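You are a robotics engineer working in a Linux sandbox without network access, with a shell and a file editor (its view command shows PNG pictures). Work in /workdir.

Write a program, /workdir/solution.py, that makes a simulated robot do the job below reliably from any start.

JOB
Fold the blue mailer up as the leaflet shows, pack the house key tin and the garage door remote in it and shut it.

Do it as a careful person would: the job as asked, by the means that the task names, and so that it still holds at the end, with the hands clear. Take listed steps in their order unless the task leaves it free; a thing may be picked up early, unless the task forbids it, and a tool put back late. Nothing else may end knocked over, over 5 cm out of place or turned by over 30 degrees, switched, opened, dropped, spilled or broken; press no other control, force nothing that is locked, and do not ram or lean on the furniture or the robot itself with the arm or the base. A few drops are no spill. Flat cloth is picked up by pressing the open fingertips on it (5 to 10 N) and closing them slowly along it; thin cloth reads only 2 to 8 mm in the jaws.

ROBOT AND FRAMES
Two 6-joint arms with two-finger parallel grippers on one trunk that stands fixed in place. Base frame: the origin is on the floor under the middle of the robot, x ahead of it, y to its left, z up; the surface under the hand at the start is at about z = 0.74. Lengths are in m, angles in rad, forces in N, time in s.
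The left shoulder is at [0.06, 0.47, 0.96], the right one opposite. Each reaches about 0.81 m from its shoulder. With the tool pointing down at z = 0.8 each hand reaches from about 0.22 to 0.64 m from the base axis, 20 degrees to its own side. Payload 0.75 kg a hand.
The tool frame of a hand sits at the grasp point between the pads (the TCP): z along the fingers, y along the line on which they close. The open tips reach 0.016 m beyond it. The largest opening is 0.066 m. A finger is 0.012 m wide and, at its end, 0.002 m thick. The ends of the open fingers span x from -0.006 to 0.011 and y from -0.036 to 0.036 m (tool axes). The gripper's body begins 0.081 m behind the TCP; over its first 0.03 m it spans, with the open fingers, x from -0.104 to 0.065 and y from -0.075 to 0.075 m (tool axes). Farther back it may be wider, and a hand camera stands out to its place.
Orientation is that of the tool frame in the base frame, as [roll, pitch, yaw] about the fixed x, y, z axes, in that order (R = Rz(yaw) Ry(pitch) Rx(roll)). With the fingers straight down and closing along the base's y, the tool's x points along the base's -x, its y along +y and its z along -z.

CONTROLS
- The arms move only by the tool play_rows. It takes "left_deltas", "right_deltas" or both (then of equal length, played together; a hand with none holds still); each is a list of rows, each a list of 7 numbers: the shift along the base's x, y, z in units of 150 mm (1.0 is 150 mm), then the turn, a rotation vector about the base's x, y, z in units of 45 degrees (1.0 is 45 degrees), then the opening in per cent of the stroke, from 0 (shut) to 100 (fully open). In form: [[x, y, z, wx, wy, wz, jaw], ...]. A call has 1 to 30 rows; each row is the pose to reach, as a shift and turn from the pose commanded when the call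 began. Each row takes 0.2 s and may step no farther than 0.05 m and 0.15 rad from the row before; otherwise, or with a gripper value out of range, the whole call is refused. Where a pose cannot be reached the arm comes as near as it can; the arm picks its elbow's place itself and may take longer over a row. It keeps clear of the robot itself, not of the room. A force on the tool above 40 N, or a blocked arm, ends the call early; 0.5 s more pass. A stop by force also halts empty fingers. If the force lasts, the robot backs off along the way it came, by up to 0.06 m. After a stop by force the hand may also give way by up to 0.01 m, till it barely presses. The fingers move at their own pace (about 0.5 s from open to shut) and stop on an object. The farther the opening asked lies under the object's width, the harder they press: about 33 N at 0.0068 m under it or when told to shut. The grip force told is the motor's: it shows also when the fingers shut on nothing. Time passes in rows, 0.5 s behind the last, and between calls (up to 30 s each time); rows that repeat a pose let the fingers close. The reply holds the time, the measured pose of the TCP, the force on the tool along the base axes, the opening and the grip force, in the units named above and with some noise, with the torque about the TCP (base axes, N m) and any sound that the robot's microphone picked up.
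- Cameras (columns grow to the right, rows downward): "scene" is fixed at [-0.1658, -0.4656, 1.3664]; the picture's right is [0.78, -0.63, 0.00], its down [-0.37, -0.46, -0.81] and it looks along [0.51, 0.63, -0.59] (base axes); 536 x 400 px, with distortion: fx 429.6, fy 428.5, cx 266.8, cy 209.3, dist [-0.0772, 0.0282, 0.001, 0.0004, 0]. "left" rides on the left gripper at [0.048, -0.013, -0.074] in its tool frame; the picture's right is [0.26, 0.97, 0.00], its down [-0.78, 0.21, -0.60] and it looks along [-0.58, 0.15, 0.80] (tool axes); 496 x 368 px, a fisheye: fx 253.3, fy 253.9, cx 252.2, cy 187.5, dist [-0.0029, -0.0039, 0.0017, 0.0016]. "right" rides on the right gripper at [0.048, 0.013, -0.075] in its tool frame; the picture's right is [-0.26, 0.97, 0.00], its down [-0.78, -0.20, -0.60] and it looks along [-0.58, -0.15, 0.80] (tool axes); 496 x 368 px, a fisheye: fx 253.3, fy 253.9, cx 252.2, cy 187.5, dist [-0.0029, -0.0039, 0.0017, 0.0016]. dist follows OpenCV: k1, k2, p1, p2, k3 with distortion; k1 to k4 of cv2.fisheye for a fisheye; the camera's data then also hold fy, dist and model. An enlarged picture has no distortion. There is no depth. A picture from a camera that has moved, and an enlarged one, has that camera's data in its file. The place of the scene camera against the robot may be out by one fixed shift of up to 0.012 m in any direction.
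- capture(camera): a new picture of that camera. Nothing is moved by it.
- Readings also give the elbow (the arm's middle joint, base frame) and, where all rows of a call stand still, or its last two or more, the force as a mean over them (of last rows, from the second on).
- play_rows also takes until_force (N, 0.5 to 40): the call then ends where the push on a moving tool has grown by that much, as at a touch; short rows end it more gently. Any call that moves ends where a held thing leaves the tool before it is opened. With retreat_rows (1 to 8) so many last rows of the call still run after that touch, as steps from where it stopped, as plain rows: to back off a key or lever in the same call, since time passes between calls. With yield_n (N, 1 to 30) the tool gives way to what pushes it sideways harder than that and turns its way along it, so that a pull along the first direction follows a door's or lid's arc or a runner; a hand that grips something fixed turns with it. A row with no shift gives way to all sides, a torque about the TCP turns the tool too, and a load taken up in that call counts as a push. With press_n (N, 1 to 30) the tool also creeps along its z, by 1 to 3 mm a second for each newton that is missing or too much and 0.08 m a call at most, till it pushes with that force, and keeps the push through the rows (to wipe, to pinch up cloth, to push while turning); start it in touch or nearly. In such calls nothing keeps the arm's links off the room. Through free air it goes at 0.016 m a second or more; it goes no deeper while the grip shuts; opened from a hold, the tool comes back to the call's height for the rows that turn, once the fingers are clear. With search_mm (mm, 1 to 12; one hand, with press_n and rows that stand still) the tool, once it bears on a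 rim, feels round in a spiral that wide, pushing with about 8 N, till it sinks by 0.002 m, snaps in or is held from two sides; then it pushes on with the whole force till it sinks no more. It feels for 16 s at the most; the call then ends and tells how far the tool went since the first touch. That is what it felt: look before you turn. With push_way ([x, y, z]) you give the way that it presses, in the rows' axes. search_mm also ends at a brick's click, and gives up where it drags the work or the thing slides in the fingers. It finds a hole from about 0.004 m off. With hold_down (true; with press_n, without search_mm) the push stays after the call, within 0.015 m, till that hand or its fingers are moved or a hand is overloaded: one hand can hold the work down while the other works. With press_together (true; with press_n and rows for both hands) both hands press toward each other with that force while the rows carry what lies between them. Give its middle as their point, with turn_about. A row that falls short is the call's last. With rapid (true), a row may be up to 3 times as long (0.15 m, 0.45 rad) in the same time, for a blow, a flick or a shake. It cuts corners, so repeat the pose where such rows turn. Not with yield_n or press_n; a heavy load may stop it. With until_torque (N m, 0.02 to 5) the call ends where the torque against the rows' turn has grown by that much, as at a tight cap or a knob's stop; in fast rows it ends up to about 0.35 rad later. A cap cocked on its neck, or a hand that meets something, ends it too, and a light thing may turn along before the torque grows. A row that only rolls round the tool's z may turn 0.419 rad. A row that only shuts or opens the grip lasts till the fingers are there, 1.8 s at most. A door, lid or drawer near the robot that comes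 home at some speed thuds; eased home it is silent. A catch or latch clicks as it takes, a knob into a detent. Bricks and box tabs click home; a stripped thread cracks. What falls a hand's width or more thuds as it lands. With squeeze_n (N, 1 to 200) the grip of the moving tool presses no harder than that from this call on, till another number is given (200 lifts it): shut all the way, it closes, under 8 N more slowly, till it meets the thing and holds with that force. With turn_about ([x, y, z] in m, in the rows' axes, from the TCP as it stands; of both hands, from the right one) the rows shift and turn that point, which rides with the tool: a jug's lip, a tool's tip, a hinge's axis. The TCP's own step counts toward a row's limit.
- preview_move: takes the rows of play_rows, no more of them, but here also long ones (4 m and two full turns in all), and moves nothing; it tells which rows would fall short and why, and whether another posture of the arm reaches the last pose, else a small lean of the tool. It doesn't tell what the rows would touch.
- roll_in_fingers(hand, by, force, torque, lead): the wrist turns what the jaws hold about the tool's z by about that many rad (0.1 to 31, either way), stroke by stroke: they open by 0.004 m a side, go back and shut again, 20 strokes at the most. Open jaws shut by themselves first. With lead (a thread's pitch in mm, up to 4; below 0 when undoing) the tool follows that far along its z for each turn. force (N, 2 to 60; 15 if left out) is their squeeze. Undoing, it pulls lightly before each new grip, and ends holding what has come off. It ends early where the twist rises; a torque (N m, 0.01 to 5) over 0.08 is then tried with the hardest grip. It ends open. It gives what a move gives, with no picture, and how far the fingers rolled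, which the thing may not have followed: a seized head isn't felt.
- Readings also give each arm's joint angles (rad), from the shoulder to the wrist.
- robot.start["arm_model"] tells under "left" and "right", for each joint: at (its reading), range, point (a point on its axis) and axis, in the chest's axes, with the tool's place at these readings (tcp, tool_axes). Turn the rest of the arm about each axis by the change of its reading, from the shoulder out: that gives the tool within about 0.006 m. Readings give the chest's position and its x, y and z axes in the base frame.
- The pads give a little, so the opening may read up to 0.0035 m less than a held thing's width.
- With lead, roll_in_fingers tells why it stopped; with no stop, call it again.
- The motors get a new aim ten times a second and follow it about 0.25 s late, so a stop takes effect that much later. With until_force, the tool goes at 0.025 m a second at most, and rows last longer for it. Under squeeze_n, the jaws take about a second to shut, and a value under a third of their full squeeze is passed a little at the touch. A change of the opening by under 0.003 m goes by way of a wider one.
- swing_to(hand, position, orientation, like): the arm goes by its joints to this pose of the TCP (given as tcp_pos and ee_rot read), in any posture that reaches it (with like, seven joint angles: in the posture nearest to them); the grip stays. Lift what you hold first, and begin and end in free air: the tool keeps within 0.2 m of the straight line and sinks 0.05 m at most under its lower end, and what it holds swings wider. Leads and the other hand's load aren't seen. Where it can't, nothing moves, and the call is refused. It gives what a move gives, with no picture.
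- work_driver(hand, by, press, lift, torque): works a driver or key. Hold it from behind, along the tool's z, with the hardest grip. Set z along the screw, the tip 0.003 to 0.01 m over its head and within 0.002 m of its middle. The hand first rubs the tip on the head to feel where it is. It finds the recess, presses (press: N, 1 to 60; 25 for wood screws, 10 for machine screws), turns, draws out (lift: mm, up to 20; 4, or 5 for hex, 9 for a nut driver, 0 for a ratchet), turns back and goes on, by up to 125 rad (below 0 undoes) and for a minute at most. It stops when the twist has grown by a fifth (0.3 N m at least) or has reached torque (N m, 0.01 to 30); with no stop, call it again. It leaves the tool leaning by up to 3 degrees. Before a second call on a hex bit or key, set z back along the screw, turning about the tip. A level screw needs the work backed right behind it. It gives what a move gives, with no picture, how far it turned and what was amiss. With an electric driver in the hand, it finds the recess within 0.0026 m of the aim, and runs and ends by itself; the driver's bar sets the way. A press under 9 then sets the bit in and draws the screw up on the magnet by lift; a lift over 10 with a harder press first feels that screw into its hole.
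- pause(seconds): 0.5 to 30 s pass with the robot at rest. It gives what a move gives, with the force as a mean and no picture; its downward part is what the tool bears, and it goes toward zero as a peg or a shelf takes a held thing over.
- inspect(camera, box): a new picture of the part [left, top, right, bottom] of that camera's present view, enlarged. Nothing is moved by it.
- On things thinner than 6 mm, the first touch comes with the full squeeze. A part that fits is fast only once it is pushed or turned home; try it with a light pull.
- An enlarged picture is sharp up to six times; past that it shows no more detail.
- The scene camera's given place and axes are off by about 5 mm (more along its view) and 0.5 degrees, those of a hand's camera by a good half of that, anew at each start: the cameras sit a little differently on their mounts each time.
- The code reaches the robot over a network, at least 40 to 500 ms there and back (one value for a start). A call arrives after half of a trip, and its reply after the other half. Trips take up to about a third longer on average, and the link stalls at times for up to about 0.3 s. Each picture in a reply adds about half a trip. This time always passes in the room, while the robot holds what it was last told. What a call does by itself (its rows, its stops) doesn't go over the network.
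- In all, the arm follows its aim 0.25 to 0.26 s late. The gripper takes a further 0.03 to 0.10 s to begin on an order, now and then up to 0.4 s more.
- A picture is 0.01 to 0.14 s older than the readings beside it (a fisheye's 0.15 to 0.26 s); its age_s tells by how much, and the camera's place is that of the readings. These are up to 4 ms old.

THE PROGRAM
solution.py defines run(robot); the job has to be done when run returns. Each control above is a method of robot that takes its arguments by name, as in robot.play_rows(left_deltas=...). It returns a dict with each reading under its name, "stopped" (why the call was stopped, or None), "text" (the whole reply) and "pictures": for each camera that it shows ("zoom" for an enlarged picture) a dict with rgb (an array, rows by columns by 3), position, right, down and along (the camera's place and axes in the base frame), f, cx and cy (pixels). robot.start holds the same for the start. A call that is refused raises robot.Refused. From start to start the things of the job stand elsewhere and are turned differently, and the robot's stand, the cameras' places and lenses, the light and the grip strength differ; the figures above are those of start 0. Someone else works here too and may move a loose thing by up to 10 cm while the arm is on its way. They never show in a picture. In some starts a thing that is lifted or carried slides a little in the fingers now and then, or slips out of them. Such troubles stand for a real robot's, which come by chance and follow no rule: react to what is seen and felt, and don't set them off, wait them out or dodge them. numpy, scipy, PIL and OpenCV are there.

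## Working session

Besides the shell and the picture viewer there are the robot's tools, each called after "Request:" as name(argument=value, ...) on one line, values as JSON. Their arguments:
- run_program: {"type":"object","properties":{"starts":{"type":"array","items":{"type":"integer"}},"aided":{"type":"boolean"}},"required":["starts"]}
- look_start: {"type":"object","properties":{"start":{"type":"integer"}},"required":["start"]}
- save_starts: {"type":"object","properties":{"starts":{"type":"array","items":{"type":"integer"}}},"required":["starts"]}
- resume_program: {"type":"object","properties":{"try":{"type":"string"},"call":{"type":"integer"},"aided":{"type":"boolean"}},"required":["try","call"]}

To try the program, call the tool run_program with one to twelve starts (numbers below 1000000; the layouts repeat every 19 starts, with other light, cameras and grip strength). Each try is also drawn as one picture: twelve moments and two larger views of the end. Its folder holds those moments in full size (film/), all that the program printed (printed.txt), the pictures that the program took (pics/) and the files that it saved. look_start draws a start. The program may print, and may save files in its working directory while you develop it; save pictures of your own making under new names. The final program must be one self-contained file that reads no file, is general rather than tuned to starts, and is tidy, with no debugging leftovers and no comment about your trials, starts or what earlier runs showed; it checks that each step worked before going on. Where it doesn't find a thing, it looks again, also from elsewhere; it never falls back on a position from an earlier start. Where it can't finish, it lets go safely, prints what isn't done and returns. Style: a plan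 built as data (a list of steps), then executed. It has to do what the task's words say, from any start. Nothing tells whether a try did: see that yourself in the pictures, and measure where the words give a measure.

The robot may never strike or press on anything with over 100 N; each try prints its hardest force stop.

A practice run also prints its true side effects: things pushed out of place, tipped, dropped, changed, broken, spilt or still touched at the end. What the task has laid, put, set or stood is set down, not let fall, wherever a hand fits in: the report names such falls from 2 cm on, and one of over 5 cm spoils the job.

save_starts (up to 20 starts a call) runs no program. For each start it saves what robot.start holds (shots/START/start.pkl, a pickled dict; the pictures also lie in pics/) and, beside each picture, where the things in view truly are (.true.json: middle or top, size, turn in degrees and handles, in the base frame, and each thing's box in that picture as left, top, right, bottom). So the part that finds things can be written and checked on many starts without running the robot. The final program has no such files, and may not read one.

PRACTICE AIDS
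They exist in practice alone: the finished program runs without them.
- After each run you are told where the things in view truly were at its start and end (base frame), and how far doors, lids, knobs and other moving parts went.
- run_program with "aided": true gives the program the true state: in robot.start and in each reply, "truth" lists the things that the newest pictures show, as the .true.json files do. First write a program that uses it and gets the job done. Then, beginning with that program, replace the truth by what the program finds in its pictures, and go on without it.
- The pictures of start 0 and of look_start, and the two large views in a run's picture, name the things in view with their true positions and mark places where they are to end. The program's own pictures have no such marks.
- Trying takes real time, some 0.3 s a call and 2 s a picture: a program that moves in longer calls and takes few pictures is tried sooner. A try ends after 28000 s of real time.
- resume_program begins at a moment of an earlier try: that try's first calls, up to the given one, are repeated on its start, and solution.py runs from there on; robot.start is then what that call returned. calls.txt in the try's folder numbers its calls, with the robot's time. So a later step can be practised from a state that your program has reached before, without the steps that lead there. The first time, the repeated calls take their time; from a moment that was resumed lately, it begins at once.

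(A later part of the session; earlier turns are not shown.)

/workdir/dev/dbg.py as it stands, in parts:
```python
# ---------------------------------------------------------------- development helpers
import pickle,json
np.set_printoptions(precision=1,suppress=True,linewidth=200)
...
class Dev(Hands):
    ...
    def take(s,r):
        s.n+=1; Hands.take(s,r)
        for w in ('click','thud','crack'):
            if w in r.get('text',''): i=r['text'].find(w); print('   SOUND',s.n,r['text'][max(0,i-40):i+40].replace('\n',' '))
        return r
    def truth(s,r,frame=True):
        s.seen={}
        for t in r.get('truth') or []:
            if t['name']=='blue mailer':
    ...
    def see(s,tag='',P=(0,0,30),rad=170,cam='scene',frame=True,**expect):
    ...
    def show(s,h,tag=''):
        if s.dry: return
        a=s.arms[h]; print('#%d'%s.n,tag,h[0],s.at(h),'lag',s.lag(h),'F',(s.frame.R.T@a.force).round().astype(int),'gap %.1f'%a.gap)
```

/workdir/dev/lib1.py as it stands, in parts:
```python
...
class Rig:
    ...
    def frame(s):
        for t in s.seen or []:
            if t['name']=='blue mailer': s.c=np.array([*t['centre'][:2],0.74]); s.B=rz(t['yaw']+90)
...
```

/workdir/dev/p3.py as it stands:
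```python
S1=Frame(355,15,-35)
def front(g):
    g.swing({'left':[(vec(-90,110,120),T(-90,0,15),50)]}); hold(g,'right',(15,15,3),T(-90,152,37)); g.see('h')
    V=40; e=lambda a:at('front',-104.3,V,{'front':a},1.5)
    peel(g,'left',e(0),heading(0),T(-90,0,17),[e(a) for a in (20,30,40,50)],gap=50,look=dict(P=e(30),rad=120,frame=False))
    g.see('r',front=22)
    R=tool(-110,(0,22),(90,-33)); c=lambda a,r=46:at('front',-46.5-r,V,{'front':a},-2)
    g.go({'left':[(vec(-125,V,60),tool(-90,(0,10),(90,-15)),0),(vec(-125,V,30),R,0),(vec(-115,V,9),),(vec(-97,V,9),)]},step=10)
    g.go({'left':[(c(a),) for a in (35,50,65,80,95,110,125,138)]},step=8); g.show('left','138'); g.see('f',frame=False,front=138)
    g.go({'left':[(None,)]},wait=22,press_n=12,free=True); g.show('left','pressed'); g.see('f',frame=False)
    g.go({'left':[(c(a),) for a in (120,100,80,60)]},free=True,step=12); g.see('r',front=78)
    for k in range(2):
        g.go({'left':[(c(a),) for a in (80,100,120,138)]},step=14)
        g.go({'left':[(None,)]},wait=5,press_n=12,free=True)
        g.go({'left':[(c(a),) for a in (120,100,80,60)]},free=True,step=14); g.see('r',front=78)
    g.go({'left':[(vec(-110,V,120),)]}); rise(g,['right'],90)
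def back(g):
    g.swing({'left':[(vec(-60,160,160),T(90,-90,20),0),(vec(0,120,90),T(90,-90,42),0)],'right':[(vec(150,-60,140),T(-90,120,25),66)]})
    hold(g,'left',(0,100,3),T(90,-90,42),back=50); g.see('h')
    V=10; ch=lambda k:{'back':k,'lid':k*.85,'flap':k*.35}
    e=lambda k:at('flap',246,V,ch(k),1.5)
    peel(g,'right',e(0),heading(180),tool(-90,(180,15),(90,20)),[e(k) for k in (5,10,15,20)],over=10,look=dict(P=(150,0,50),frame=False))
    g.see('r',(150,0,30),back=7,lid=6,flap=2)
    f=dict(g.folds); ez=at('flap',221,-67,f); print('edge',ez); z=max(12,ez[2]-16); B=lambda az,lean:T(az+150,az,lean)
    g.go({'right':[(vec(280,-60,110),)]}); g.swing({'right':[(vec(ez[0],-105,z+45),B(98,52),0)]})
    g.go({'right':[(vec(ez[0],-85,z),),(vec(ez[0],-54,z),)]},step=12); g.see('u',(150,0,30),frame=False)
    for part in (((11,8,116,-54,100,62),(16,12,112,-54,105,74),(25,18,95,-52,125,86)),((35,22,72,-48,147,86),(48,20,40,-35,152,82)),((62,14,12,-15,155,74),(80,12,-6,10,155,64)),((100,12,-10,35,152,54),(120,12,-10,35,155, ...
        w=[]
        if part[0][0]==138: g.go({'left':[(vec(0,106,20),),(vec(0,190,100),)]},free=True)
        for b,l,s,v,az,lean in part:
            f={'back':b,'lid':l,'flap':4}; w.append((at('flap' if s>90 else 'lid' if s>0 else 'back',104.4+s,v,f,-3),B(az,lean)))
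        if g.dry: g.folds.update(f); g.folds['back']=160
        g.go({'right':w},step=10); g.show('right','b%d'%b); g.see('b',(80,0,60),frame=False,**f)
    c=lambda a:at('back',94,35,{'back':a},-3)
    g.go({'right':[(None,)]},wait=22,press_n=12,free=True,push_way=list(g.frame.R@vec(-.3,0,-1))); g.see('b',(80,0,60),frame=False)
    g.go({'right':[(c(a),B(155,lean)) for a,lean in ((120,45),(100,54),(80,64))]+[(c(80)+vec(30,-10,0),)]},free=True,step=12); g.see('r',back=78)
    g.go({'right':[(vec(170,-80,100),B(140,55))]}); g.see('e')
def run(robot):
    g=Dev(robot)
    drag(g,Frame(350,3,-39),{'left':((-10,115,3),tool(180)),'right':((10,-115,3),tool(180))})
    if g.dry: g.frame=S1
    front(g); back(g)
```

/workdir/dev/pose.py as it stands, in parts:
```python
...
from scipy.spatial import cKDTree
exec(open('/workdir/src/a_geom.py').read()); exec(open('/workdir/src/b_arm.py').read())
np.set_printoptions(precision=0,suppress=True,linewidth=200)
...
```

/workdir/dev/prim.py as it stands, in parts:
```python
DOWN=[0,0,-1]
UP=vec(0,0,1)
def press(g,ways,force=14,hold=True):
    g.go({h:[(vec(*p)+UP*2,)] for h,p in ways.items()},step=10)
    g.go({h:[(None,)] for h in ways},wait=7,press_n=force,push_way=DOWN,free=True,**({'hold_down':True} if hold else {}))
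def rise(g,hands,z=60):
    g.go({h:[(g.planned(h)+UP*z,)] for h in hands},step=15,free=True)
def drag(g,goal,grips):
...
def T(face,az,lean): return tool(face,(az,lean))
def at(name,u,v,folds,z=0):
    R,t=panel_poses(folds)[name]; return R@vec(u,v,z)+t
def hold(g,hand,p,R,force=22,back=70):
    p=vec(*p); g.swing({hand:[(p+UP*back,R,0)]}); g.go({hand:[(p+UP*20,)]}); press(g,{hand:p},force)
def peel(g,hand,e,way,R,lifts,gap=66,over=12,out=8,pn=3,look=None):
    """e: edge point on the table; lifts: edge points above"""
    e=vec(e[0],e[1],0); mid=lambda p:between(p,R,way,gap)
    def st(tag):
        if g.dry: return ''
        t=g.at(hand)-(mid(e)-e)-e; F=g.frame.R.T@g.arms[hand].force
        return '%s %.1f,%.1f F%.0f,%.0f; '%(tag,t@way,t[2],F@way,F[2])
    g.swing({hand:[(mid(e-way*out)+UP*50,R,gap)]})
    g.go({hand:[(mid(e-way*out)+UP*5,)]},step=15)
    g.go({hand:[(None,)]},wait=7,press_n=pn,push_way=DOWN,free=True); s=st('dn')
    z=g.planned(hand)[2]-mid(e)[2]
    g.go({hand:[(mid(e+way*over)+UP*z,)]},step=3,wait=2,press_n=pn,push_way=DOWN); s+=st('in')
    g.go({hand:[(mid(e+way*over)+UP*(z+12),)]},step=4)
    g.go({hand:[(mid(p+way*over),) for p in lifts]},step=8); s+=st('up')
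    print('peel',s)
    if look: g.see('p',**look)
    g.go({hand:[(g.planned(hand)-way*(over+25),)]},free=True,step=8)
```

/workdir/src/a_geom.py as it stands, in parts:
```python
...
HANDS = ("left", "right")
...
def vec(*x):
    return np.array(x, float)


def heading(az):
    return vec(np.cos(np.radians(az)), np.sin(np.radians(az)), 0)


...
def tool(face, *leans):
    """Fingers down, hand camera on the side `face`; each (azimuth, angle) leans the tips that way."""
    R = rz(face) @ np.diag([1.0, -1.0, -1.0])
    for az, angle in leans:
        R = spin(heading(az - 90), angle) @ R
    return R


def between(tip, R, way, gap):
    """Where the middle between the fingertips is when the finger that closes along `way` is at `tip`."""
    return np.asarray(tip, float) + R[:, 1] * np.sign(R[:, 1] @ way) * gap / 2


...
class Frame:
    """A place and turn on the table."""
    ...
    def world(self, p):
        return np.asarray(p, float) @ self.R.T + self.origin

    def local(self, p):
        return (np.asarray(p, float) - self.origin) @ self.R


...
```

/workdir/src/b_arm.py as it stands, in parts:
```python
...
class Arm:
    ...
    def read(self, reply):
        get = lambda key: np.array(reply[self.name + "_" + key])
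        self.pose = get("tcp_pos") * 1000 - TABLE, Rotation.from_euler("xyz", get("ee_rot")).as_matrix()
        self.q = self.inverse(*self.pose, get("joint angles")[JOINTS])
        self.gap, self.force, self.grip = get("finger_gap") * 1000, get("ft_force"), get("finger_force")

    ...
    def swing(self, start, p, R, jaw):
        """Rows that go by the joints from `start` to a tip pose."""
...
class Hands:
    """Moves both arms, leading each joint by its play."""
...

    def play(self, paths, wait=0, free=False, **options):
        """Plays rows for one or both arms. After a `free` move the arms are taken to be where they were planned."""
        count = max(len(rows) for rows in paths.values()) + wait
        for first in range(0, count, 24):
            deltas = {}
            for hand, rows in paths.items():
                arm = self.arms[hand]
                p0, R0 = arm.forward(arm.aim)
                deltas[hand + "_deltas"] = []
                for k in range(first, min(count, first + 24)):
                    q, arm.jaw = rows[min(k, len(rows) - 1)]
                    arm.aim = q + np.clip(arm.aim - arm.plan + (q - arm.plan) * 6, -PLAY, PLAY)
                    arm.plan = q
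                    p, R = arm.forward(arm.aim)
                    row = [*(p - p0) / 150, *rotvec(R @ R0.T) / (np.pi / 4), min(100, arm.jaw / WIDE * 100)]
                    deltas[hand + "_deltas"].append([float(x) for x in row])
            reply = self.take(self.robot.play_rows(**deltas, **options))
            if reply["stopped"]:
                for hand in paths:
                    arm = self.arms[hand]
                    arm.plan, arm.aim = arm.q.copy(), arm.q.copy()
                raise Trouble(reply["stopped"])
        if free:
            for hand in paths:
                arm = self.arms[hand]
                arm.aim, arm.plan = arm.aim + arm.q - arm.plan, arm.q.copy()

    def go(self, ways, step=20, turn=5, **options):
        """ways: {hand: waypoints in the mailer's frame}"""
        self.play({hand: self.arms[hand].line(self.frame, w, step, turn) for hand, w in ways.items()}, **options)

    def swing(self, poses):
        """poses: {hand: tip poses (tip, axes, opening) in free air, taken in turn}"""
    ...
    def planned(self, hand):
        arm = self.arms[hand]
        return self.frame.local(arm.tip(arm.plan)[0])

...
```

View /workdir/pics/m0.png

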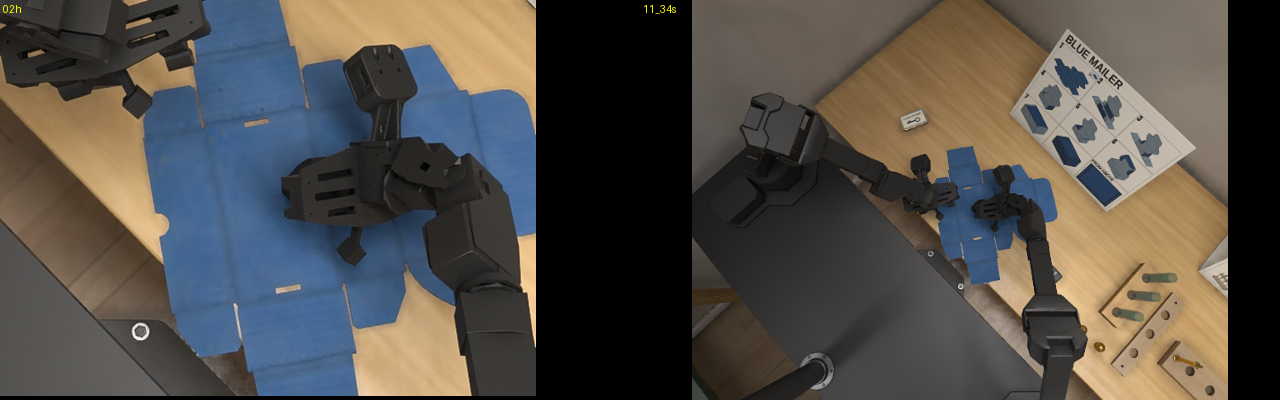

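```bash
cd /workdir; python3 - <<'EOF'
s=open('dev/prim.py').read()
a=s.index("def peel(")
s=s[:a]+'''def peel(g,hand,e,way,R,lifts,gap=66,curl=0,out=7,pn=2,push=8,look=None):
    """e: edge point on the table; lifts: edge points above"""
    e=vec(e[0],e[1],0); mid=lambda p:between(p,R,way,gap); other=[h for h in HANDS if h!=hand][0]
    def st(tag):
        if g.dry: return ''
        t=g.at(hand)-(mid(e)-e)-e; F=g.frame.R.T@g.arms[hand].force
        return '%s %.1f,%.1f F%.0f,%.0f H%.0f; '%(tag,t@way,t[2],F@way,F[2],np.linalg.norm(g.arms[other].force))
    g.swing({hand:[(mid(e-way*out)+UP*50,R,gap)]})
    g.go({hand:[(mid(e-way*out)+UP*5,)]},step=15)
    g.go({hand:[(None,)]},wait=8,press_n=pn,push_way=DOWN,free=True); s=st('dn')
    z=g.planned(hand)[2]-mid(e)[2]; w=list(g.frame.R@way)
    g.go({hand:[(mid(e+way*3)+UP*z,)]},step=2.5,wait=1,press_n=pn,push_way=DOWN); s+=st('at')
    g.go({hand:[(None,)]},wait=6,press_n=push,push_way=w,free=True); s+=st('in')
    p=g.planned(hand)
    g.go({hand:[(p+UP*10,)]},step=2,press_n=push,push_way=w,free=True); s+=st('10')
    p=g.planned(hand); p=p+UP*(mid(e)[2]-p[2])
    g.go({hand:[(p+l-e+way*curl,) for l in lifts]},step=8); s+=st('up')
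    print('peel',s)
    if look: g.see('p',**look)
    g.go({hand:[(g.planned(hand)-way*(curl+35),)]},free=True,step=8)
'''
s=s.replace("force=22,back","force=17,back")
open('dev/prim.py','w').write(s)
s=open('dev/p3.py').read()
s=s.replace("over=10,look","curl=5,look")
open('dev/p3.py','w').write(s)
EOF
./mk dev/prim.py dev/p3.py; python3 dev/dry.py 100
```

```text
peel 
peel 
edge [217.7 -67.   34.2]
time 132 s, 57 calls
```

Request:
run_program(starts=[11], aided=true)

```text
start 11: the program ran to its end; ended at 145 s after 78 calls; force stops 0; side effects: none; picture: runs/025_start11/film.png
truly, at the start (base frame, m): blue mailer middle [0.37, 0.053, 0.741], turned -97.0 degrees; house key tin middle [0.443, 0.358, 0.748], turned 157.0 degrees; blue mailer inside top [0.373, 0.052, 0.743], turned -97.0 degrees; garage door remote middle [0.381, -0.262, 0.748], turned -5.0 degrees; blue mailer right wall top middle [0.353, -0.091, 0.741], turned to -0.0 degrees (shut 90.0, open 0.0); blue mailer right outer wall middle [0.356, -0.059, 0.741], turned to -0.0 degrees (shut 90.0, open 0.0); blue mailer right inner wall middle [0.349, -0.122, 0.741], turned to -0.0 degrees (shut 90.0, open 0.0); blue mailer right front ear middle [0.284, -0.038, 0.741], turned to -0.0 degrees (shut 90.0, open 0.0); blue mailer right back ear middle [0.431, -0.055, 0.741], turned to 0.0 degrees (shut 90.0, open 0.0); blue mailer front wall middle [0.295, 0.062, 0.741], turned to 0.0 degrees (shut 90.0, open 0.0); blue mailer back wall middle [0.445, 0.044, 0.741], turned to -0.0 degrees (shut 90.0, open 0.0); blue mailer right lid wing middle [0.507, -0.057, 0.741], turned to 0.0 degrees (shut 90.0, open 0.0); blue mailer lid middle [0.518, 0.035, 0.741],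 turned to -0.0 degrees (shut 90.0, open 0.0); blue mailer left front ear middle [0.308, 0.161, 0.741], turned to -0.0 degrees (shut 90.0, open 0.0); blue mailer left outer wall middle [0.383, 0.164, 0.741], turned to -0.0 degrees (shut 90.0, open 0.0); blue mailer left wall top middle [0.387, 0.197, 0.741], turned to -0.0 degrees (shut 90.0, open 0.0)
truly, at the end (base frame, m): blue mailer middle [0.346, 0.022, 0.742], turned -128.0 degrees; house key tin middle [0.443, 0.358, 0.748], turned 157.0 degrees; blue mailer inside top [0.349, 0.019, 0.743], turned -128.0 degrees; garage door remote middle [0.381, -0.262, 0.748], turned -5.0 degrees; blue mailer left inner wall middle [0.454, 0.161, 0.742], turned to -0.0 degrees (shut 90.0, open 0.0); blue mailer right lid wing middle [0.406, -0.143, 0.742], turned to 0.1 degrees (shut 90.0, open 0.0); blue mailer left wall top middle [0.435, 0.136, 0.742], turned to 0.6 degrees (shut 90.0, open 0.0); blue mailer left outer wall middle [0.415, 0.11, 0.742], turned to 0.0 degrees (shut 90.0, open 0.0); blue mailer lid middle [0.464, -0.07, 0.742], turned to 0.0 degrees (shut 90.0, open 0.0); blue mailer tuck flap middle [0.519, -0.113, 0.741], turned to -0.0 degrees (shut 90.0, open 0.0); blue mailer right back ear middle [0.342, -0.103, 0.742], turned to 0.1 degrees (shut 90.0, open 0.0); blue mailer left back ear middle [0.466, 0.055, 0.742], turned to 0.1 degrees (shut 90.0, open 0.0); blue mailer left front ear middle [0.349, 0.146, 0.742], turned to 0.1 degrees (shut 90.0, open 0.0); blue mailer back wall middle [0.405, -0.025, 0.742], turned to -0.0 degrees (shut 90.0, open 0.0); blue mailer left lid wing middle [0.52, 0.003, 0.742], turned to 0.1 degrees (shut 90.0, open 0.0); blue mailer right outer wall middle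 [0.277, -0.067, 0.742], turned to -0.0 degrees (shut 90.0, open 0.0)
truly, parts that move: blue mailer right wall top turns from 90 (shut) to 0 (open) degrees: -0 at the start, -0 to 0.4 on the way, 0.4 at the end; blue mailer right outer wall turns from 90 (shut) to 0 (open) degrees: -0 at the start, -0 to 0.1 on the way, -0 at the end; blue mailer right inner wall turns from 90 (shut) to 0 (open) degrees: -0 at the start, -0 to -0 on the way, -0 at the end; blue mailer right front ear turns from 90 (shut) to 0 (open) degrees: -0 at the start, -0 to 0.1 on the way, 0.1 at the end; blue mailer right back ear turns from 90 (shut) to 0 (open) degrees: 0 at the start, 0 to 0.1 on the way, 0.1 at the end; blue mailer front wall turns from 90 (shut) to 0 (open) degrees: 0 at the start, 0 to 0.1 on the way, 0.1 at the end; blue mailer back wall turns from 90 (shut) to 0 (open) degrees: -0 at the start, -0 to 0.1 on the way, -0 at the end; blue mailer right lid wing turns from 90 (shut) to 0 (open) degrees: 0 at the start, 0 to 0.1 on the way, 0.1 at the end
#7 01drag  @354,14,-33
#13 02h  @356,19,-33
peel dn -3.7,2.0 F-3,5 H22; at 0.5,1.9 F-5,6 H20; in 9.0,1.9 F-6,7 H21; 10 23.4,13.4 F-1,-2 H20; up 41.1,37.5 F-1,-2 H21; 
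#21 03p  @357,21,-33
#23 04r  @357,21,-33
#25 138 l [-14.   39.4  33.8] lag [ 0.7 -0.6 -1.1] F [-4  1  2] gap 0.0
#26 05f  @357,21,-33
#27 pressed l [10.4 18.2  2.2] lag [0. 0. 0.] F [-9  5 12] gap 0.0
#28 06f  @357,21,-33
#30 07r  @357,21,-33
#34 08r  @357,21,-33
#38 09r  @358,22,-33
#47 10h  @357,10,-33
peel dn -8.8,2.2 F3,4 H22; at -6.3,1.5 F-6,5 H21; in 0.6,1.4 F-11,2 H21; 10 11.6,1.9 F-9,-1 H19; up 66.1,105.5 F-2,-1 H21; 
#55 11p  @348,18,-39
#57 12r  @348,18,-39
edge [221. -67.   0.]
#61 13u  @348,17,-39
#62 b25 r [171.8 -51.4  87.8] lag [ 0.3  0.6 -0.1] F [-3 -2  4] gap 0.0
#63 14b  @348,17,-39
#64 b48 r [103.6 -35.3  78.3] lag [-0.8 -0.3 -1.6] F [-2 -5  3] gap 0.0
#65 15b  @349,17,-39
#66 b80 r [59.5  7.1 44.5] lag [-0.5 -2.9 -7.4] F [ 1  0 -3] gap 0.0
#67 16b  @349,17,-39
#68 b120 r [25.6 32.4 35.3] lag [-0.8 -2.6 -9.9] F [ 0  1 -2] gap 0.0
#69 17b  @349,17,-39
#71 b138 r [13.5 32.6 30.8] lag [-0.5 -2.4 -6.1] F [-1 -7  2] gap 0.0
#72 18b  @344,19,-38
#74 19b  @345,26,-38
#76 20r  @346,22,-38
#78 21e  @346,22,-38
```

```bash
cd /workdir; python3 - <<'EOF'
s=open('dev/dbg.py').read()
s=s.replace("        s.n+=1; Hands.take(s,r)\n","""        s.n+=1; Hands.take(s,r)
        if not s.dry and 'left_tcp_pos' in r:
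            open('texts.txt','a').write('#%d %s\\n'%(s.n,r['text'])); f=sys._getframe(1)
            open('log.txt','a').write(json.dumps(dict(n=s.n,opt=f.f_locals.get('options'),free=f.f_locals.get('free'),hands=list(f.f_locals.get('paths',[])),**{h:[list(x) for x in (a.aim,a.plan,a.q,a.force)] for h,a in s.arms.items()}),default=float)+'\\n')
""").replace("import pickle,json","import pickle,json,sys")
open('dev/dbg.py','w').write(s)
s=open('dev/prim.py').read()
a=s.index("def peel(")
s=s[:a]+'''def peel(g,hand,e,way,R,lifts,gap=66,curl=0,out=9,pn=4,over=8,look=None):
    """e: edge point on the table; lifts: edge points above"""
    e=vec(e[0],e[1],0); mid=lambda p:between(p,R,way,gap); other=[h for h in HANDS if h!=hand][0]
    def st(tag):
        if g.dry: return ''
        t=g.at(hand)-(mid(e)-e)-e; F=g.frame.R.T@g.arms[hand].force
        return '%s %.1f,%.1f F%.0f,%.0f H%.0f; '%(tag,t@way,t[2],F@way,F[2],np.linalg.norm(g.arms[other].force))
    g.swing({hand:[(mid(e-way*out)+UP*50,R,gap)]})
    g.go({hand:[(mid(e-way*out)+UP*10,),(mid(e-way*out)+UP*5,),(mid(e-way*out)+UP*1,)]},step=15)
    g.go({hand:[(None,)]},wait=7,press_n=pn,push_way=DOWN,free=True); s=st('dn')
    z=g.planned(hand)[2]-mid(e)[2]
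    g.go({hand:[(mid(e+way*over)+UP*z,)]},step=3,wait=2,press_n=pn,push_way=DOWN); s+=st('in')
    g.go({hand:[(mid(e+way*over)+UP*(z+10),)]},step=4); s+=st('10')
    g.go({hand:[(mid(p+way*(over+curl)),) for p in lifts]},step=8); s+=st('up')
    print('peel',s)
    if look: g.see('p',**look)
    g.go({hand:[(g.planned(hand)-way*(curl+35),)]},free=True,step=8)
'''
s=s.replace("force=17,back","force=18,back")
open('dev/prim.py','w').write(s)
s=open('dev/p3.py').read()
s=s.replace("S1=Frame(355,15,-35)","S1=Frame(355,25,-45)").replace("Frame(350,3,-39)","Frame(351,13,-50)").replace("(15,15,3),T(-90,152,37)","(15,25,3),T(-90,155,35)")
s=s.replace("hold(g,'left',(0,100,3)","hold(g,'left',(-8,74,3)").replace("V=10; ch=","V=38; ch=").replace("(180,15),(90,20)","(180,15),(90,14)").replace("vec(0,106,20),),(vec(0,190,100)","vec(-10,84,18),),(vec(-10,190,100)")
s=s.replace("    g.see('r',front=22)\n","    g.see('r',front=22)\n    assert g.folds['front']>10\n").replace("    f=dict(g.folds); ez","    assert g.folds['lid']>2\n    f=dict(g.folds); ez")
open('dev/p3.py','w').write(s)
EOF
./mk dev/prim.py dev/p3.py; python3 dev/dry.py 4 | grep -v "finger/front=2@[0-9]*$"
```

```text
peel 
peel 
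edge [217.7 -67.   34.2]
#46 back:431 (8 rows)  r.finger/flap=2@8
#51 back:434 (8 rows)  l.finger/LW=2@1
time 131 s, 55 calls
```

```bash
cd /workdir; sed -i "s/(120,12,-10,35,155,45)),/(113,12,-10,35,155,48)),/" dev/p3.py; ./mk dev/prim.py dev/p3.py
```

```text
(no output)
```

Request:
run_program(starts=[11], aided=true)

```text
start 11: the program crashed; ended at 41 s after 22 calls; force stops 0; side effects: keybox is still touched; picture: runs/026_start11/film.png
truly, at the start (base frame, m): blue mailer middle [0.37, 0.053, 0.741], turned -97.0 degrees; house key tin middle [0.443, 0.358, 0.748], turned 157.0 degrees; blue mailer inside top [0.373, 0.052, 0.743], turned -97.0 degrees; garage door remote middle [0.381, -0.262, 0.748], turned -5.0 degrees; blue mailer right wall top middle [0.353, -0.091, 0.741], turned to -0.0 degrees (shut 90.0, open 0.0); blue mailer right outer wall middle [0.356, -0.059, 0.741], turned to -0.0 degrees (shut 90.0, open 0.0); blue mailer right inner wall middle [0.349, -0.122, 0.741], turned to -0.0 degrees (shut 90.0, open 0.0); blue mailer right front ear middle [0.284, -0.038, 0.741], turned to -0.0 degrees (shut 90.0, open 0.0); blue mailer right back ear middle [0.431, -0.055, 0.741], turned to 0.0 degrees (shut 90.0, open 0.0); blue mailer front wall middle [0.295, 0.062, 0.741], turned to 0.0 degrees (shut 90.0, open 0.0); blue mailer back wall middle [0.445, 0.044, 0.741], turned to -0.0 degrees (shut 90.0, open 0.0); blue mailer right lid wing middle [0.507, -0.057, 0.741], turned to 0.0 degrees (shut 90.0, open 0.0); blue mailer lid middle [0.518, 0.035, 0.741], turned to -0.0 degrees (shut 90.0, open 0.0); blue mailer left front ear middle [0.308, 0.161, 0.741], turned to -0.0 degrees (shut 90.0, open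 0.0); blue mailer left outer wall middle [0.383, 0.164, 0.741], turned to -0.0 degrees (shut 90.0, open 0.0); blue mailer left wall top middle [0.387, 0.197, 0.741], turned to -0.0 degrees (shut 90.0, open 0.0)
truly, at the end (base frame, m): blue mailer middle [0.364, 0.033, 0.741], turned -134.0 degrees; house key tin middle [0.443, 0.358, 0.748], turned 157.0 degrees; blue mailer inside top [0.367, 0.03, 0.743], turned -134.0 degrees; garage door remote middle [0.381, -0.262, 0.748], turned -5.0 degrees; blue mailer back wall middle [0.419, -0.019, 0.742], turned to 0.0 degrees (shut 90.0, open 0.0); blue mailer front wall middle [0.309, 0.085, 0.741], turned to 0.0 degrees (shut 90.0, open 0.0); blue mailer left back ear middle [0.486, 0.055, 0.742], turned to 0.1 degrees (shut 90.0, open 0.0); blue mailer left front ear middle [0.379, 0.157, 0.742], turned to 0.1 degrees (shut 90.0, open 0.0); blue mailer left outer wall middle [0.441, 0.115, 0.742], turned to 0.1 degrees (shut 90.0, open 0.0); blue mailer left wall top middle [0.464, 0.138, 0.742], turned to 0.5 degrees (shut 90.0, open 0.0); blue mailer lid middle [0.472, -0.07, 0.742], turned to -0.1 degrees (shut 90.0, open 0.0); blue mailer right back ear middle [0.349, -0.09, 0.742], turned to 0.1 degrees (shut 90.0, open 0.0); blue mailer right outer wall middle [0.286, -0.048, 0.742], turned to 0.5 degrees (shut 90.0, open 0.0); blue mailer left lid wing middle [0.536, -0.002, 0.742], turned to 0.0 degrees (shut 90.0, open 0.0); blue mailer right front ear middle [0.241, 0.012, 0.742], turned to 0.1 degrees (shut 90.0, open 0.0); blue mailer left inner wall middle [0.485, 0.161, 0.742], turned to -0.0 degrees (shut 90.0, open 0.0)
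truly, parts that move: blue mailer right wall top turns from 90 (shut) to 0 (open) degrees: -0 at the start, -0 to 0.4 on the way, 0.4 at the end; blue mailer right outer wall turns from 90 (shut) to 0 (open) degrees: -0 at the start, -0 to 0.5 on the way, 0.5 at the end; blue mailer right inner wall turns from 90 (shut) to 0 (open) degrees: -0 at the start, -0 to -0 on the way, -0 at the end; blue mailer right front ear turns from 90 (shut) to 0 (open) degrees: -0 at the start, -0 to 0.1 on the way, 0.1 at the end; blue mailer right back ear turns from 90 (shut) to 0 (open) degrees: 0 at the start, 0 to 0.1 on the way, 0.1 at the end; blue mailer front wall turns from 90 (shut) to 0 (open) degrees: 0 at the start, 0 to 6.5 on the way, 0 at the end; blue mailer back wall turns from 90 (shut) to 0 (open) degrees: -0 at the start, -0 to 0.1 on the way, 0 at the end; blue mailer right lid wing turns from 90 (shut) to 0 (open) degrees: 0 at the start, 0 to 0 on the way, 0 at the end
#7 01drag  @356,25,-42
#13 02h  @359,33,-43
peel dn -10.0,-1.2 F-1,1 H21; in -0.3,-1.6 F-13,2 H19; 10 0.4,5.0 F-7,-6 H22; up 31.1,51.6 F-1,-2 H21; 
#20 03p  @364,33,-44
#22 04r  @364,33,-44
Traceback (most recent call last):
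  File "solution.py", line 447, in run
    front(g); back(g)
    ~~~~~^^^
  File "solution.py", line 410, in front
    assert g.folds['front']>10
           ^^^^^^^^^^^^^^^^^^^
AssertionError
```

```bash
cd /workdir/runs/026_start11; grep -A6 -E "^#(16|17|18) " texts.txt | cut -c1-700 | head -30; python3 - <<'EOF'
import json,numpy as np
np.set_printoptions(precision=2,suppress=True,linewidth=200)
for l in open('log.txt'):
    d=json.loads(l)
    if d['n']>=14:
        a,p,q,F=[np.array(x) for x in d['left']]; print(d['n'],'q',np.degrees(q).round(1),'q-plan',np.degrees(q-p),'aim-q',np.degrees(a-q),F)
EOF
```

```text
#16 t: 32.8
left_tcp_pos: [0.316, 0.1131, 0.7695]
left_ee_rot: [-2.789, -0.044, -2.302]
left_ft_force: [-0.8, 1.0, 0.6]
left_mean force: [-2.95, 3.26, 7.25]
left_moment: [-0.09, -0.07, -0.01]
left_finger_gap: 0.0504
--
#17 t: 35.3
left_tcp_pos: [0.3292, 0.1118, 0.7691]
left_ee_rot: [-2.82, -0.037, -2.294]
left_ft_force: [-8.9, 9.9, 2.5]
left_mean force: [-9.16, 9.51, 1.97]
left_moment: [0.06, 0.14, -0.09]
left_finger_gap: 0.0517
--
#18 t: 36.7
left_tcp_pos: [0.3306, 0.1123, 0.7757]
left_ee_rot: [-2.821, -0.035, -2.291]
left_ft_force: [-4.3, 5.7, -5.5]
left_moment: [0.0, -0.04, -0.09]
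left_finger_gap: 0.0513
left_finger_force: 3.2
14 q [ 54.5  19.6 115.8  -5.8  24.5 107.9] q-plan [-0.21 -0.43  0.42 -0.5   0.22  0.61] aim-q [ 0.48  1.53  0.08  0.1  -0.57 -0.31] [0.  0.6 1.6]
15 q [ 55.4  27.4 116.   -8.2  16.6 111.2] q-plan [ 0.46  0.02  0.13  0.61 -0.28 -0.36] aim-q [-0.19  1.08 -0.35 -1.01 -0.07  0.66] [-2.1  1.8  1.7]
16 q [ 55.4  27.6 115.9  -8.1  16.3 111.2] q-plan [ 0.44  0.3   0.1   0.73 -0.56 -0.33] aim-q [-0.17  0.8  -0.33 -1.13  0.21  0.63] [-0.8  1.   0.6]
17 q [ 53.9  29.1 112.4  -5.5  20.2 107.7] q-plan [-0.24 -0.46  0.49  0.71  1.83 -0.56] aim-q [-0.03  1.56 -0.99 -0.31 -1.48  0.26] [-8.9  9.9  2.5]
18 q [ 53.8  28.2 112.2  -5.5  21.3 107.6] q-plan [-0.37  0.11  0.29  0.22  1.55 -0.07] aim-q [ 0.1  -1.21 -0.7   0.18 -1.2  -0.23] [-4.3  5.7 -5.5]
19 q [ 53.2  25.1 105.9  -3.4  28.5 105. ] q-plan [-0.42 -0.53 -0.47  0.22  0.78  0.14] aim-q [ 0.15 -0.33 -0.03  0.18 -0.43 -0.44] [-0.5  0.8 -2.1]
21 q [ 54.5  20.3 114.5  -5.4  24.6 107.8] q-plan [-0.09 -0.67 -0.29 -0.51  0.68  0.68] aim-q [ 0.36 -0.43  0.79  0.11 -1.03 -0.38] [ 3.3 -2.3 -2.9]
```

```bash
cd /workdir; python3 - <<'EOF'
s=open('dev/prim.py').read()
s=s.replace("""    g.go({hand:[(mid(e+way*over)+UP*(z+10),)]},step=4); s+=st('10')
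    g.go({hand:[(mid(p+way*(over+curl)),) for p in lifts]},step=8); s+=st('up')
""","""    g.go({hand:[(mid(e+way*(over+3))+UP*(z+18),)]},step=3,press_n=push,push_way=list(g.frame.R@way)); s+=st('18')
    g.see('q',e,80,frame=False)
    g.go({hand:[(mid(p+way*(over+curl)),) for p in lifts]},step=8); s+=st('up')
""").replace("over=8,look","over=9,push=11,look")
open('dev/prim.py','w').write(s)
s=open('dev/p3.py').read()
s=s.replace("T(-90,0,17),[e(a) for a in (20,30,40,50)],gap=50","tool(-90,(0,35),(90,-25)),[e(a) for a in (25,35,45)],gap=40").replace("T(-90,0,15),50)","tool(-90,(0,20),(90,-25)),40)").replace("(vec(-125,V,60),tool(-90,(0,10),(90,-15)),0),","")
s=s.replace("for k in (5,10,15,20)","for k in (7,12,20)")
open('dev/p3.py','w').write(s)
EOF
./mk dev/prim.py dev/p3.py; python3 dev/dry.py 4 | grep -v "finger/front=2@[0-9]*$"
```

```text
peel 
peel 
edge [217.7 -67.   34.2]
#46 back:432 (8 rows)  r.finger/flap=2@8
#51 back:435 (8 rows)  l.finger/LW=2@1
time 131 s, 55 calls
```

Request:
run_program(starts=[11], aided=true)

```text
start 11: the program crashed; ended at 35 s after 17 calls; force stops 1, the hardest at 42 N; side effects: keybox is still touched; picture: runs/027_start11/film.png
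truly, at the start (base frame, m): blue mailer middle [0.37, 0.053, 0.741], turned -97.0 degrees; house key tin middle [0.443, 0.358, 0.748], turned 157.0 degrees; blue mailer inside top [0.373, 0.052, 0.743], turned -97.0 degrees; garage door remote middle [0.381, -0.262, 0.748], turned -5.0 degrees; blue mailer right wall top middle [0.353, -0.091, 0.741], turned to -0.0 degrees (shut 90.0, open 0.0); blue mailer right outer wall middle [0.356, -0.059, 0.741], turned to -0.0 degrees (shut 90.0, open 0.0); blue mailer right inner wall middle [0.349, -0.122, 0.741], turned to -0.0 degrees (shut 90.0, open 0.0); blue mailer right front ear middle [0.284, -0.038, 0.741], turned to -0.0 degrees (shut 90.0, open 0.0); blue mailer right back ear middle [0.431, -0.055, 0.741], turned to 0.0 degrees (shut 90.0, open 0.0); blue mailer front wall middle [0.295, 0.062, 0.741], turned to 0.0 degrees (shut 90.0, open 0.0); blue mailer back wall middle [0.445, 0.044, 0.741], turned to -0.0 degrees (shut 90.0, open 0.0); blue mailer right lid wing middle [0.507, -0.057, 0.741], turned to 0.0 degrees (shut 90.0, open 0.0); blue mailer lid middle [0.518, 0.035, 0.741], turned to -0.0 degrees (shut 90.0, open 0.0); blue mailer left front ear middle [0.308, 0.161, 0.741], turned to -0.0 degrees (shut 90.0, open 0.0); blue mailer left outer wall middle [0.383, 0.164, 0.741], turned to -0.0 degrees (shut 90.0, open 0.0); blue mailer left wall top middle [0.387, 0.197, 0.741], turned to -0.0 degrees (shut 90.0, open 0.0)
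truly, at the end (base frame, m): blue mailer middle [0.358, 0.033, 0.741], turned -133.0 degrees; house key tin middle [0.443, 0.358, 0.748], turned 157.0 degrees; blue mailer inside top [0.361, 0.031, 0.743], turned -133.0 degrees; garage door remote middle [0.381, -0.262, 0.748], turned -5.0 degrees; blue mailer left front ear middle [0.371, 0.157, 0.742], turned to 0.1 degrees (shut 90.0, open 0.0); blue mailer back wall middle [0.413, -0.018, 0.742], turned to 0.0 degrees (shut 90.0, open 0.0); blue mailer front wall middle [0.302, 0.085, 0.742], turned to 0.1 degrees (shut 90.0, open 0.0); blue mailer left outer wall middle [0.434, 0.116, 0.742], turned to 0.0 degrees (shut 90.0, open 0.0); blue mailer left back ear middle [0.48, 0.057, 0.742], turned to 0.1 degrees (shut 90.0, open 0.0); blue mailer left wall top middle [0.456, 0.14, 0.742], turned to 0.5 degrees (shut 90.0, open 0.0); blue mailer lid middle [0.467, -0.068, 0.742], turned to -0.0 degrees (shut 90.0, open 0.0); blue mailer right back ear middle [0.344, -0.09, 0.742], turned to 0.1 degrees (shut 90.0, open 0.0); blue mailer right outer wall middle [0.281, -0.049, 0.742], turned to 0.1 degrees (shut 90.0, open 0.0); blue mailer left lid wing middle [0.53, 0.0, 0.742], turned to 0.0 degrees (shut 90.0, open 0.0); blue mailer left inner wall middle [0.477, 0.163, 0.742], turned to -0.0 degrees (shut 90.0, open 0.0); blue mailer right front ear middle [0.235, 0.01, 0.742], turned to 0.1 degrees (shut 90.0, open 0.0)
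truly, parts that move: blue mailer right wall top turns from 90 (shut) to 0 (open) degrees: -0 at the start, -0 to 0.4 on the way, 0.4 at the end; blue mailer right outer wall turns from 90 (shut) to 0 (open) degrees: -0 at the start, -0 to 0.1 on the way, 0.1 at the end; blue mailer right inner wall turns from 90 (shut) to 0 (open) degrees: -0 at the start, -0 to -0 on the way, -0 at the end; blue mailer right front ear turns from 90 (shut) to 0 (open) degrees: -0 at the start, -0 to 0.1 on the way, 0.1 at the end; blue mailer right back ear turns from 90 (shut) to 0 (open) degrees: 0 at the start, 0 to 0.1 on the way, 0.1 at the end; blue mailer front wall turns from 90 (shut) to 0 (open) degrees: 0 at the start, 0 to 0.1 on the way, 0.1 at the end; blue mailer back wall turns from 90 (shut) to 0 (open) degrees: -0 at the start, -0 to -0 on the way, 0 at the end; blue mailer right lid wing turns from 90 (shut) to 0 (open) degrees: 0 at the start, 0 to 0 on the way, 0 at the end
#7 01drag  @354,26,-43
#13 02h  @357,33,-43
Traceback (most recent call last):
  File "solution.py", line 448, in run
    front(g); back(g)
    ~~~~~^^^
  File "solution.py", line 409, in front
    peel(g,'left',e(0),heading(0),tool(-90,(0,35),(90,-25)),[e(a) for a in (25,35,45)],gap=40,look=dict(P=e(30),rad=120,frame=False))
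    ~~~~^^^^^^^^^^^^^^^^^^^^^^^^^^^^^^^^^^^^^^^^^^^^^^^^^^^^^^^^^^^^^^^^^^^^^^^^^^^^^^^^^^^^^^^^^^^^^^^^^^^^^^^^^^^^^^^^^^^^^^^^^^^^^
  File "solution.py", line 398, in peel
    g.go({hand:[(mid(e+way*over)+UP*z,)]},step=3,wait=2,press_n=pn,push_way=DOWN); s+=st('in')
    ~~~~^^^^^^^^^^^^^^^^^^^^^^^^^^^^^^^^^^^^^^^^^^^^^^^^^^^^^^^^^^^^^^^^^^^^^^^^^
  File "solution.py", line 282, in go
    self.play({hand: self.arms[hand].line(self.frame, w, step, turn) for hand, w in ways.items()}, **options)
    ~~~~~~~~~^^^^^^^^^^^^^^^^^^^^^^^^^^^^^^^^^^^^^^^^^^^^^^^^^^^^^^^^^^^^^^^^^^^^^^^^^^^^^^^^^^^^^^^^^^^^^^^^
  File "solution.py", line 274, in play
    raise Trouble(reply["stopped"])
<run_path>.Trouble: stopped in row 4 (left hand): the force on the tool passed its limit at 42 N (the readings are from after the stop); the commanded pose is now the measured one
```

```bash
cd /workdir; python3 - <<'EOF'
s=open('dev/p3.py').read()
a=s.index("    peel(g,'left'"); b=s.index("    R=tool(-110")
s=s[:a]+"""    for k in range(3):
        try: peel(g,'left',e(0),heading(0),tool(-90,(0,15),(90,-10)),[e(a) for a in (25,35,45)],gap=50,push=11+2*k,look=dict(P=e(30),rad=120,frame=False))
        except Trouble as t: print('TROUBLE',t); rise(g,['left']); press(g,{'right':g.at('right')},18)
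        g.see('r',front=22)
        if g.folds['front']>8: break
    assert g.folds['front']>8
"""+s[b:]
s=s.replace("tool(-90,(0,20),(90,-25)),40)","tool(-90,(0,15),(90,-10)),50)").replace("[(vec(-125,V,30),R,0),","[(vec(-125,V,60),tool(-90,(0,10),(90,-20)),0),(vec(-125,V,30),R,0),")
open('dev/p3.py','w').write(s)
EOF
./mk dev/prim.py dev/p3.py; python3 dev/dry.py 4 | grep -v "finger/front=2@[0-9]*$"
```

```text
peel 
peel 
edge [217.7 -67.   34.2]
#46 back:435 (8 rows)  r.finger/flap=2@8
#51 back:438 (8 rows)  l.finger/LW=2@1
time 132 s, 55 calls
```

Request:
run_program(starts=[11], aided=true)

```text
start 11: the program crashed; ended at 69 s after 41 calls; force stops 1, the hardest at 40 N; side effects: keybox is still touched; picture: runs/028_start11/film.png
truly, at the start (base frame, m): blue mailer middle [0.37, 0.053, 0.741], turned -97.0 degrees; house key tin middle [0.443, 0.358, 0.748], turned 157.0 degrees; blue mailer inside top [0.373, 0.052, 0.743], turned -97.0 degrees; garage door remote middle [0.381, -0.262, 0.748], turned -5.0 degrees; blue mailer right wall top middle [0.353, -0.091, 0.741], turned to -0.0 degrees (shut 90.0, open 0.0); blue mailer right outer wall middle [0.356, -0.059, 0.741], turned to -0.0 degrees (shut 90.0, open 0.0); blue mailer right inner wall middle [0.349, -0.122, 0.741], turned to -0.0 degrees (shut 90.0, open 0.0); blue mailer right front ear middle [0.284, -0.038, 0.741], turned to -0.0 degrees (shut 90.0, open 0.0); blue mailer right back ear middle [0.431, -0.055, 0.741], turned to 0.0 degrees (shut 90.0, open 0.0); blue mailer front wall middle [0.295, 0.062, 0.741], turned to 0.0 degrees (shut 90.0, open 0.0); blue mailer back wall middle [0.445, 0.044, 0.741], turned to -0.0 degrees (shut 90.0,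 open 0.0); blue mailer right lid wing middle [0.507, -0.057, 0.741], turned to 0.0 degrees (shut 90.0, open 0.0); blue mailer lid middle [0.518, 0.035, 0.741], turned to -0.0 degrees (shut 90.0, open 0.0); blue mailer left front ear middle [0.308, 0.161, 0.741], turned to -0.0 degrees (shut 90.0, open 0.0); blue mailer left outer wall middle [0.383, 0.164, 0.741], turned to -0.0 degrees (shut 90.0, open 0.0); blue mailer left wall top middle [0.387, 0.197, 0.741], turned to -0.0 degrees (shut 90.0, open 0.0)
truly, at the end (base frame, m): blue mailer middle [0.385, 0.032, 0.741], turned -136.0 degrees; house key tin middle [0.443, 0.358, 0.748], turned 157.0 degrees; blue mailer inside top [0.388, 0.029, 0.743], turned -136.0 degrees; garage door remote middle [0.381, -0.262, 0.748], turned -5.0 degrees; blue mailer back wall middle [0.438, -0.022, 0.742], turned to 0.3 degrees (shut 90.0, open 0.0); blue mailer front wall middle [0.333, 0.086, 0.742], turned to 0.5 degrees (shut 90.0, open 0.0); blue mailer left front ear middle [0.406, 0.155, 0.742], turned to 0.3 degrees (shut 90.0, open 0.0); blue mailer left back ear middle [0.508, 0.049, 0.742], turned to 0.6 degrees (shut 90.0, open 0.0); blue mailer left outer wall middle [0.466, 0.111, 0.742], turned to 0.8 degrees (shut 90.0, open 0.0); blue mailer left wall top middle [0.489, 0.133, 0.742], turned to 0.1 degrees (shut 90.0, open 0.0); blue mailer lid middle [0.489, -0.075, 0.742], turned to -0.3 degrees (shut 90.0, open 0.0); blue mailer right back ear middle [0.365, -0.09, 0.742], turned to 0.2 degrees (shut 90.0, open 0.0); blue mailer right outer wall middle [0.304, -0.046, 0.742], turned to 0.3 degrees (shut 90.0, open 0.0); blue mailer left lid wing middle [0.556, -0.01, 0.742], turned to 0.2 degrees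 (shut 90.0, open 0.0); blue mailer left inner wall middle [0.512, 0.155, 0.743], turned to -0.0 degrees (shut 90.0, open 0.0); blue mailer right front ear middle [0.262, 0.016, 0.742], turned to 0.1 degrees (shut 90.0, open 0.0)
truly, parts that move: blue mailer right wall top turns from 90 (shut) to 0 (open) degrees: -0 at the start, -0 to 0.4 on the way, 0.4 at the end; blue mailer right outer wall turns from 90 (shut) to 0 (open) degrees: -0 at the start, -0 to 0.7 on the way, 0.3 at the end; blue mailer right inner wall turns from 90 (shut) to 0 (open) degrees: -0 at the start, -0 to -0 on the way, -0 at the end; blue mailer right front ear turns from 90 (shut) to 0 (open) degrees: -0 at the start, -0 to 0.1 on the way, 0.1 at the end; blue mailer right back ear turns from 90 (shut) to 0 (open) degrees: 0 at the start, 0 to 0.2 on the way, 0.2 at the end; blue mailer front wall turns from 90 (shut) to 0 (open) degrees: 0 at the start, 0 to 0.5 on the way, 0.5 at the end; blue mailer back wall turns from 90 (shut) to 0 (open) degrees: -0 at the start, -0 to 0.3 on the way, 0.3 at the end; blue mailer right lid wing turns from 90 (shut) to 0 (open) degrees: 0 at the start, 0 to 0 on the way, 0 at the end
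#7 01drag  @356,25,-43
#13 02h  @359,31,-43
#19 03q  @365,30,-45
peel dn -8.5,-1.1 F-2,2 H22; in 2.4,-1.8 F-11,4 H20; 18 29.9,24.0 F-2,-1 H20; up 42.6,42.5 F-1,-3 H20; 
#21 04p  @365,30,-45
#23 05r  @365,30,-45
TROUBLE stopped in row 6 (right hand): the force on the tool passed its limit at 40 N (the readings are from after the stop); the commanded pose is now the measured one
#31 06r  @376,36,-47
#37 07q  @385,32,-46
peel dn -12.1,-1.7 F2,4 H21; in -0.6,-2.2 F-18,6 H20; 18 21.7,20.0 F0,-3 H19; up 37.0,45.1 F-1,-2 H19; 
#39 08p  @385,32,-46
#41 09r  @385,32,-46
Traceback (most recent call last):
  File "solution.py", line 451, in run
    front(g); back(g)
    ~~~~~^^^
  File "solution.py", line 414, in front
    assert g.folds['front']>8
           ^^^^^^^^^^^^^^^^^^
AssertionError
```

```bash
cd /workdir
python3 - <<'EOF'
s=open('src/b_arm.py').read()
s=s.replace("def play(self, paths, wait=0, free=False, **options):","def play(self, paths, wait=0, free=False, lead=6, **options):").replace("(q - arm.plan) * 6,","(q - arm.plan) * lead,")
open('src/b_arm.py','w').write(s)
EOF
cat > dev/p4.py <<'EOF'
S1=Frame(355,25,-45)
def fine(g,hand,e,way,R,names,gap=66,over=9,out=9,pn=4,steps=(4,4,4,4,6,8)):
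    e=vec(e[0],e[1],0); mid=lambda p:between(p,R,way,gap); f0=g.frame
    def st(tag,look=False):
        if g.dry: return ''
        t=g.at(hand)-(mid(e)-e)-e; F=g.frame.R.T@g.arms[hand].force; x=''
        if look:
            sys.stdout=open('/dev/null','w'); g.see('f',(60,0,0) if names[0]=='back' else e*.5,200,frame=False); sys.stdout=sys.__stdout__
            x=' '+'/'.join('%.1f'%g.seen.get(n,-9) for n in names)+' sh%.0f'%(f0.local(g.true.world(e))-e).dot(way)
        return '%s %.1f,%.1f F%.0f,%.0f%s; '%(tag,t@way,t[2],F@way,F[2],x)
    g.swing({hand:[(mid(e-way*out)+UP*50,R,gap)]})
    g.go({hand:[(mid(e-way*out)+UP*10,),(mid(e-way*out)+UP*5,),(mid(e-way*out)+UP*1,)]},step=15)
    g.go({hand:[(None,)]},wait=7,press_n=pn,push_way=DOWN,free=True); s=st('dn')
    z=g.planned(hand)[2]-mid(e)[2]
    g.go({hand:[(mid(e+way*over)+UP*z,)]},step=3,wait=2,press_n=pn,push_way=DOWN); s+=st('in',1)
    for k in steps:
        z+=k; g.go({hand:[(mid(e+way*over)+UP*z,)]},step=2,lead=0); s+=st('',1)
    print(s)
    return z
def run(robot):
    g=Dev(robot)
    drag(g,Frame(351,13,-50),{'left':((-10,115,3),tool(180)),'right':((10,-115,3),tool(180))})
    if g.dry: g.frame=S1
    g.swing({'right':[(vec(150,-60,140),T(-90,120,25),66)]}); hold(g,'left',(15,15,3),T(-90,0,5)); g.see('h')
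    V=15; ch=lambda k:{'back':k,'lid':k*.6,'flap':k*.25}
    e=lambda k:at('flap',246,V,ch(k),1.5); R=tool(-90,(180,15),(90,5))
    fine(g,'right',e(0),heading(180),R,('back','lid','flap'))
    for ks in ((8,12),(16,20),(25,30)):
        g.go({'right':[(between(e(k)-vec(12,0,0),R,heading(180),66),) for k in ks]},step=8); g.show('right'); g.see('u',(100,0,40),frame=False)
    g.go({'right':[(g.planned('right')+vec(50,-20,0),)]},free=True,step=8); g.see('r',(100,0,40))
    g.go({'right':[(vec(200,-100,170),)]}); rise(g,['left'],90); g.see('r',(50,0,40))
    g.swing({'left':[(vec(-120,120,120),T(-90,0,15),0)]}); hold(g,'right',(85,0,6),T(-90,120,10),8,100); g.see('saw',(0,0,20))
    rise(g,['right'],90); hold(g,'right',(0,30,3),T(180,100,15)); g.see('h')
    R=tool(0,(-90,20)) if 0 else tool(180,(-90,20)); ch=lambda k:{'left outer':k,'left top':k*.5,'left inner':k*.45}; e=lambda k:at('left inner',22,204,ch(k),1.5)
    g.swing({'left':[(vec(0,200,120),R,66)]})
    fine(g,'left',e(0),heading(-90),R,('left outer','left top','left inner'))
    for ks in ((12,18),(24,30),(38,45)):
        g.go({'left':[(between(e(k)-vec(0,12,0),R,heading(-90),66),) for k in ks]},step=8); g.show('left'); g.see('u',(0,100,40),frame=False)
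    g.go({'left':[(g.planned('left')+vec(0,70,0),)]},free=True,step=8); g.see('r',(0,100,40))
EOF
./mk dev/prim.py dev/p4.py; python3 dev/dry.py 4
```

```text
#50 run:442 (6 rows)  l.finger/r.bar=2@6
#51 run:442 (6 rows)  l.finger/r.bar=-7@6
#52 run:443 (9 rows)  l.finger/r.bar=-7@1
time 101 s, 52 calls
```

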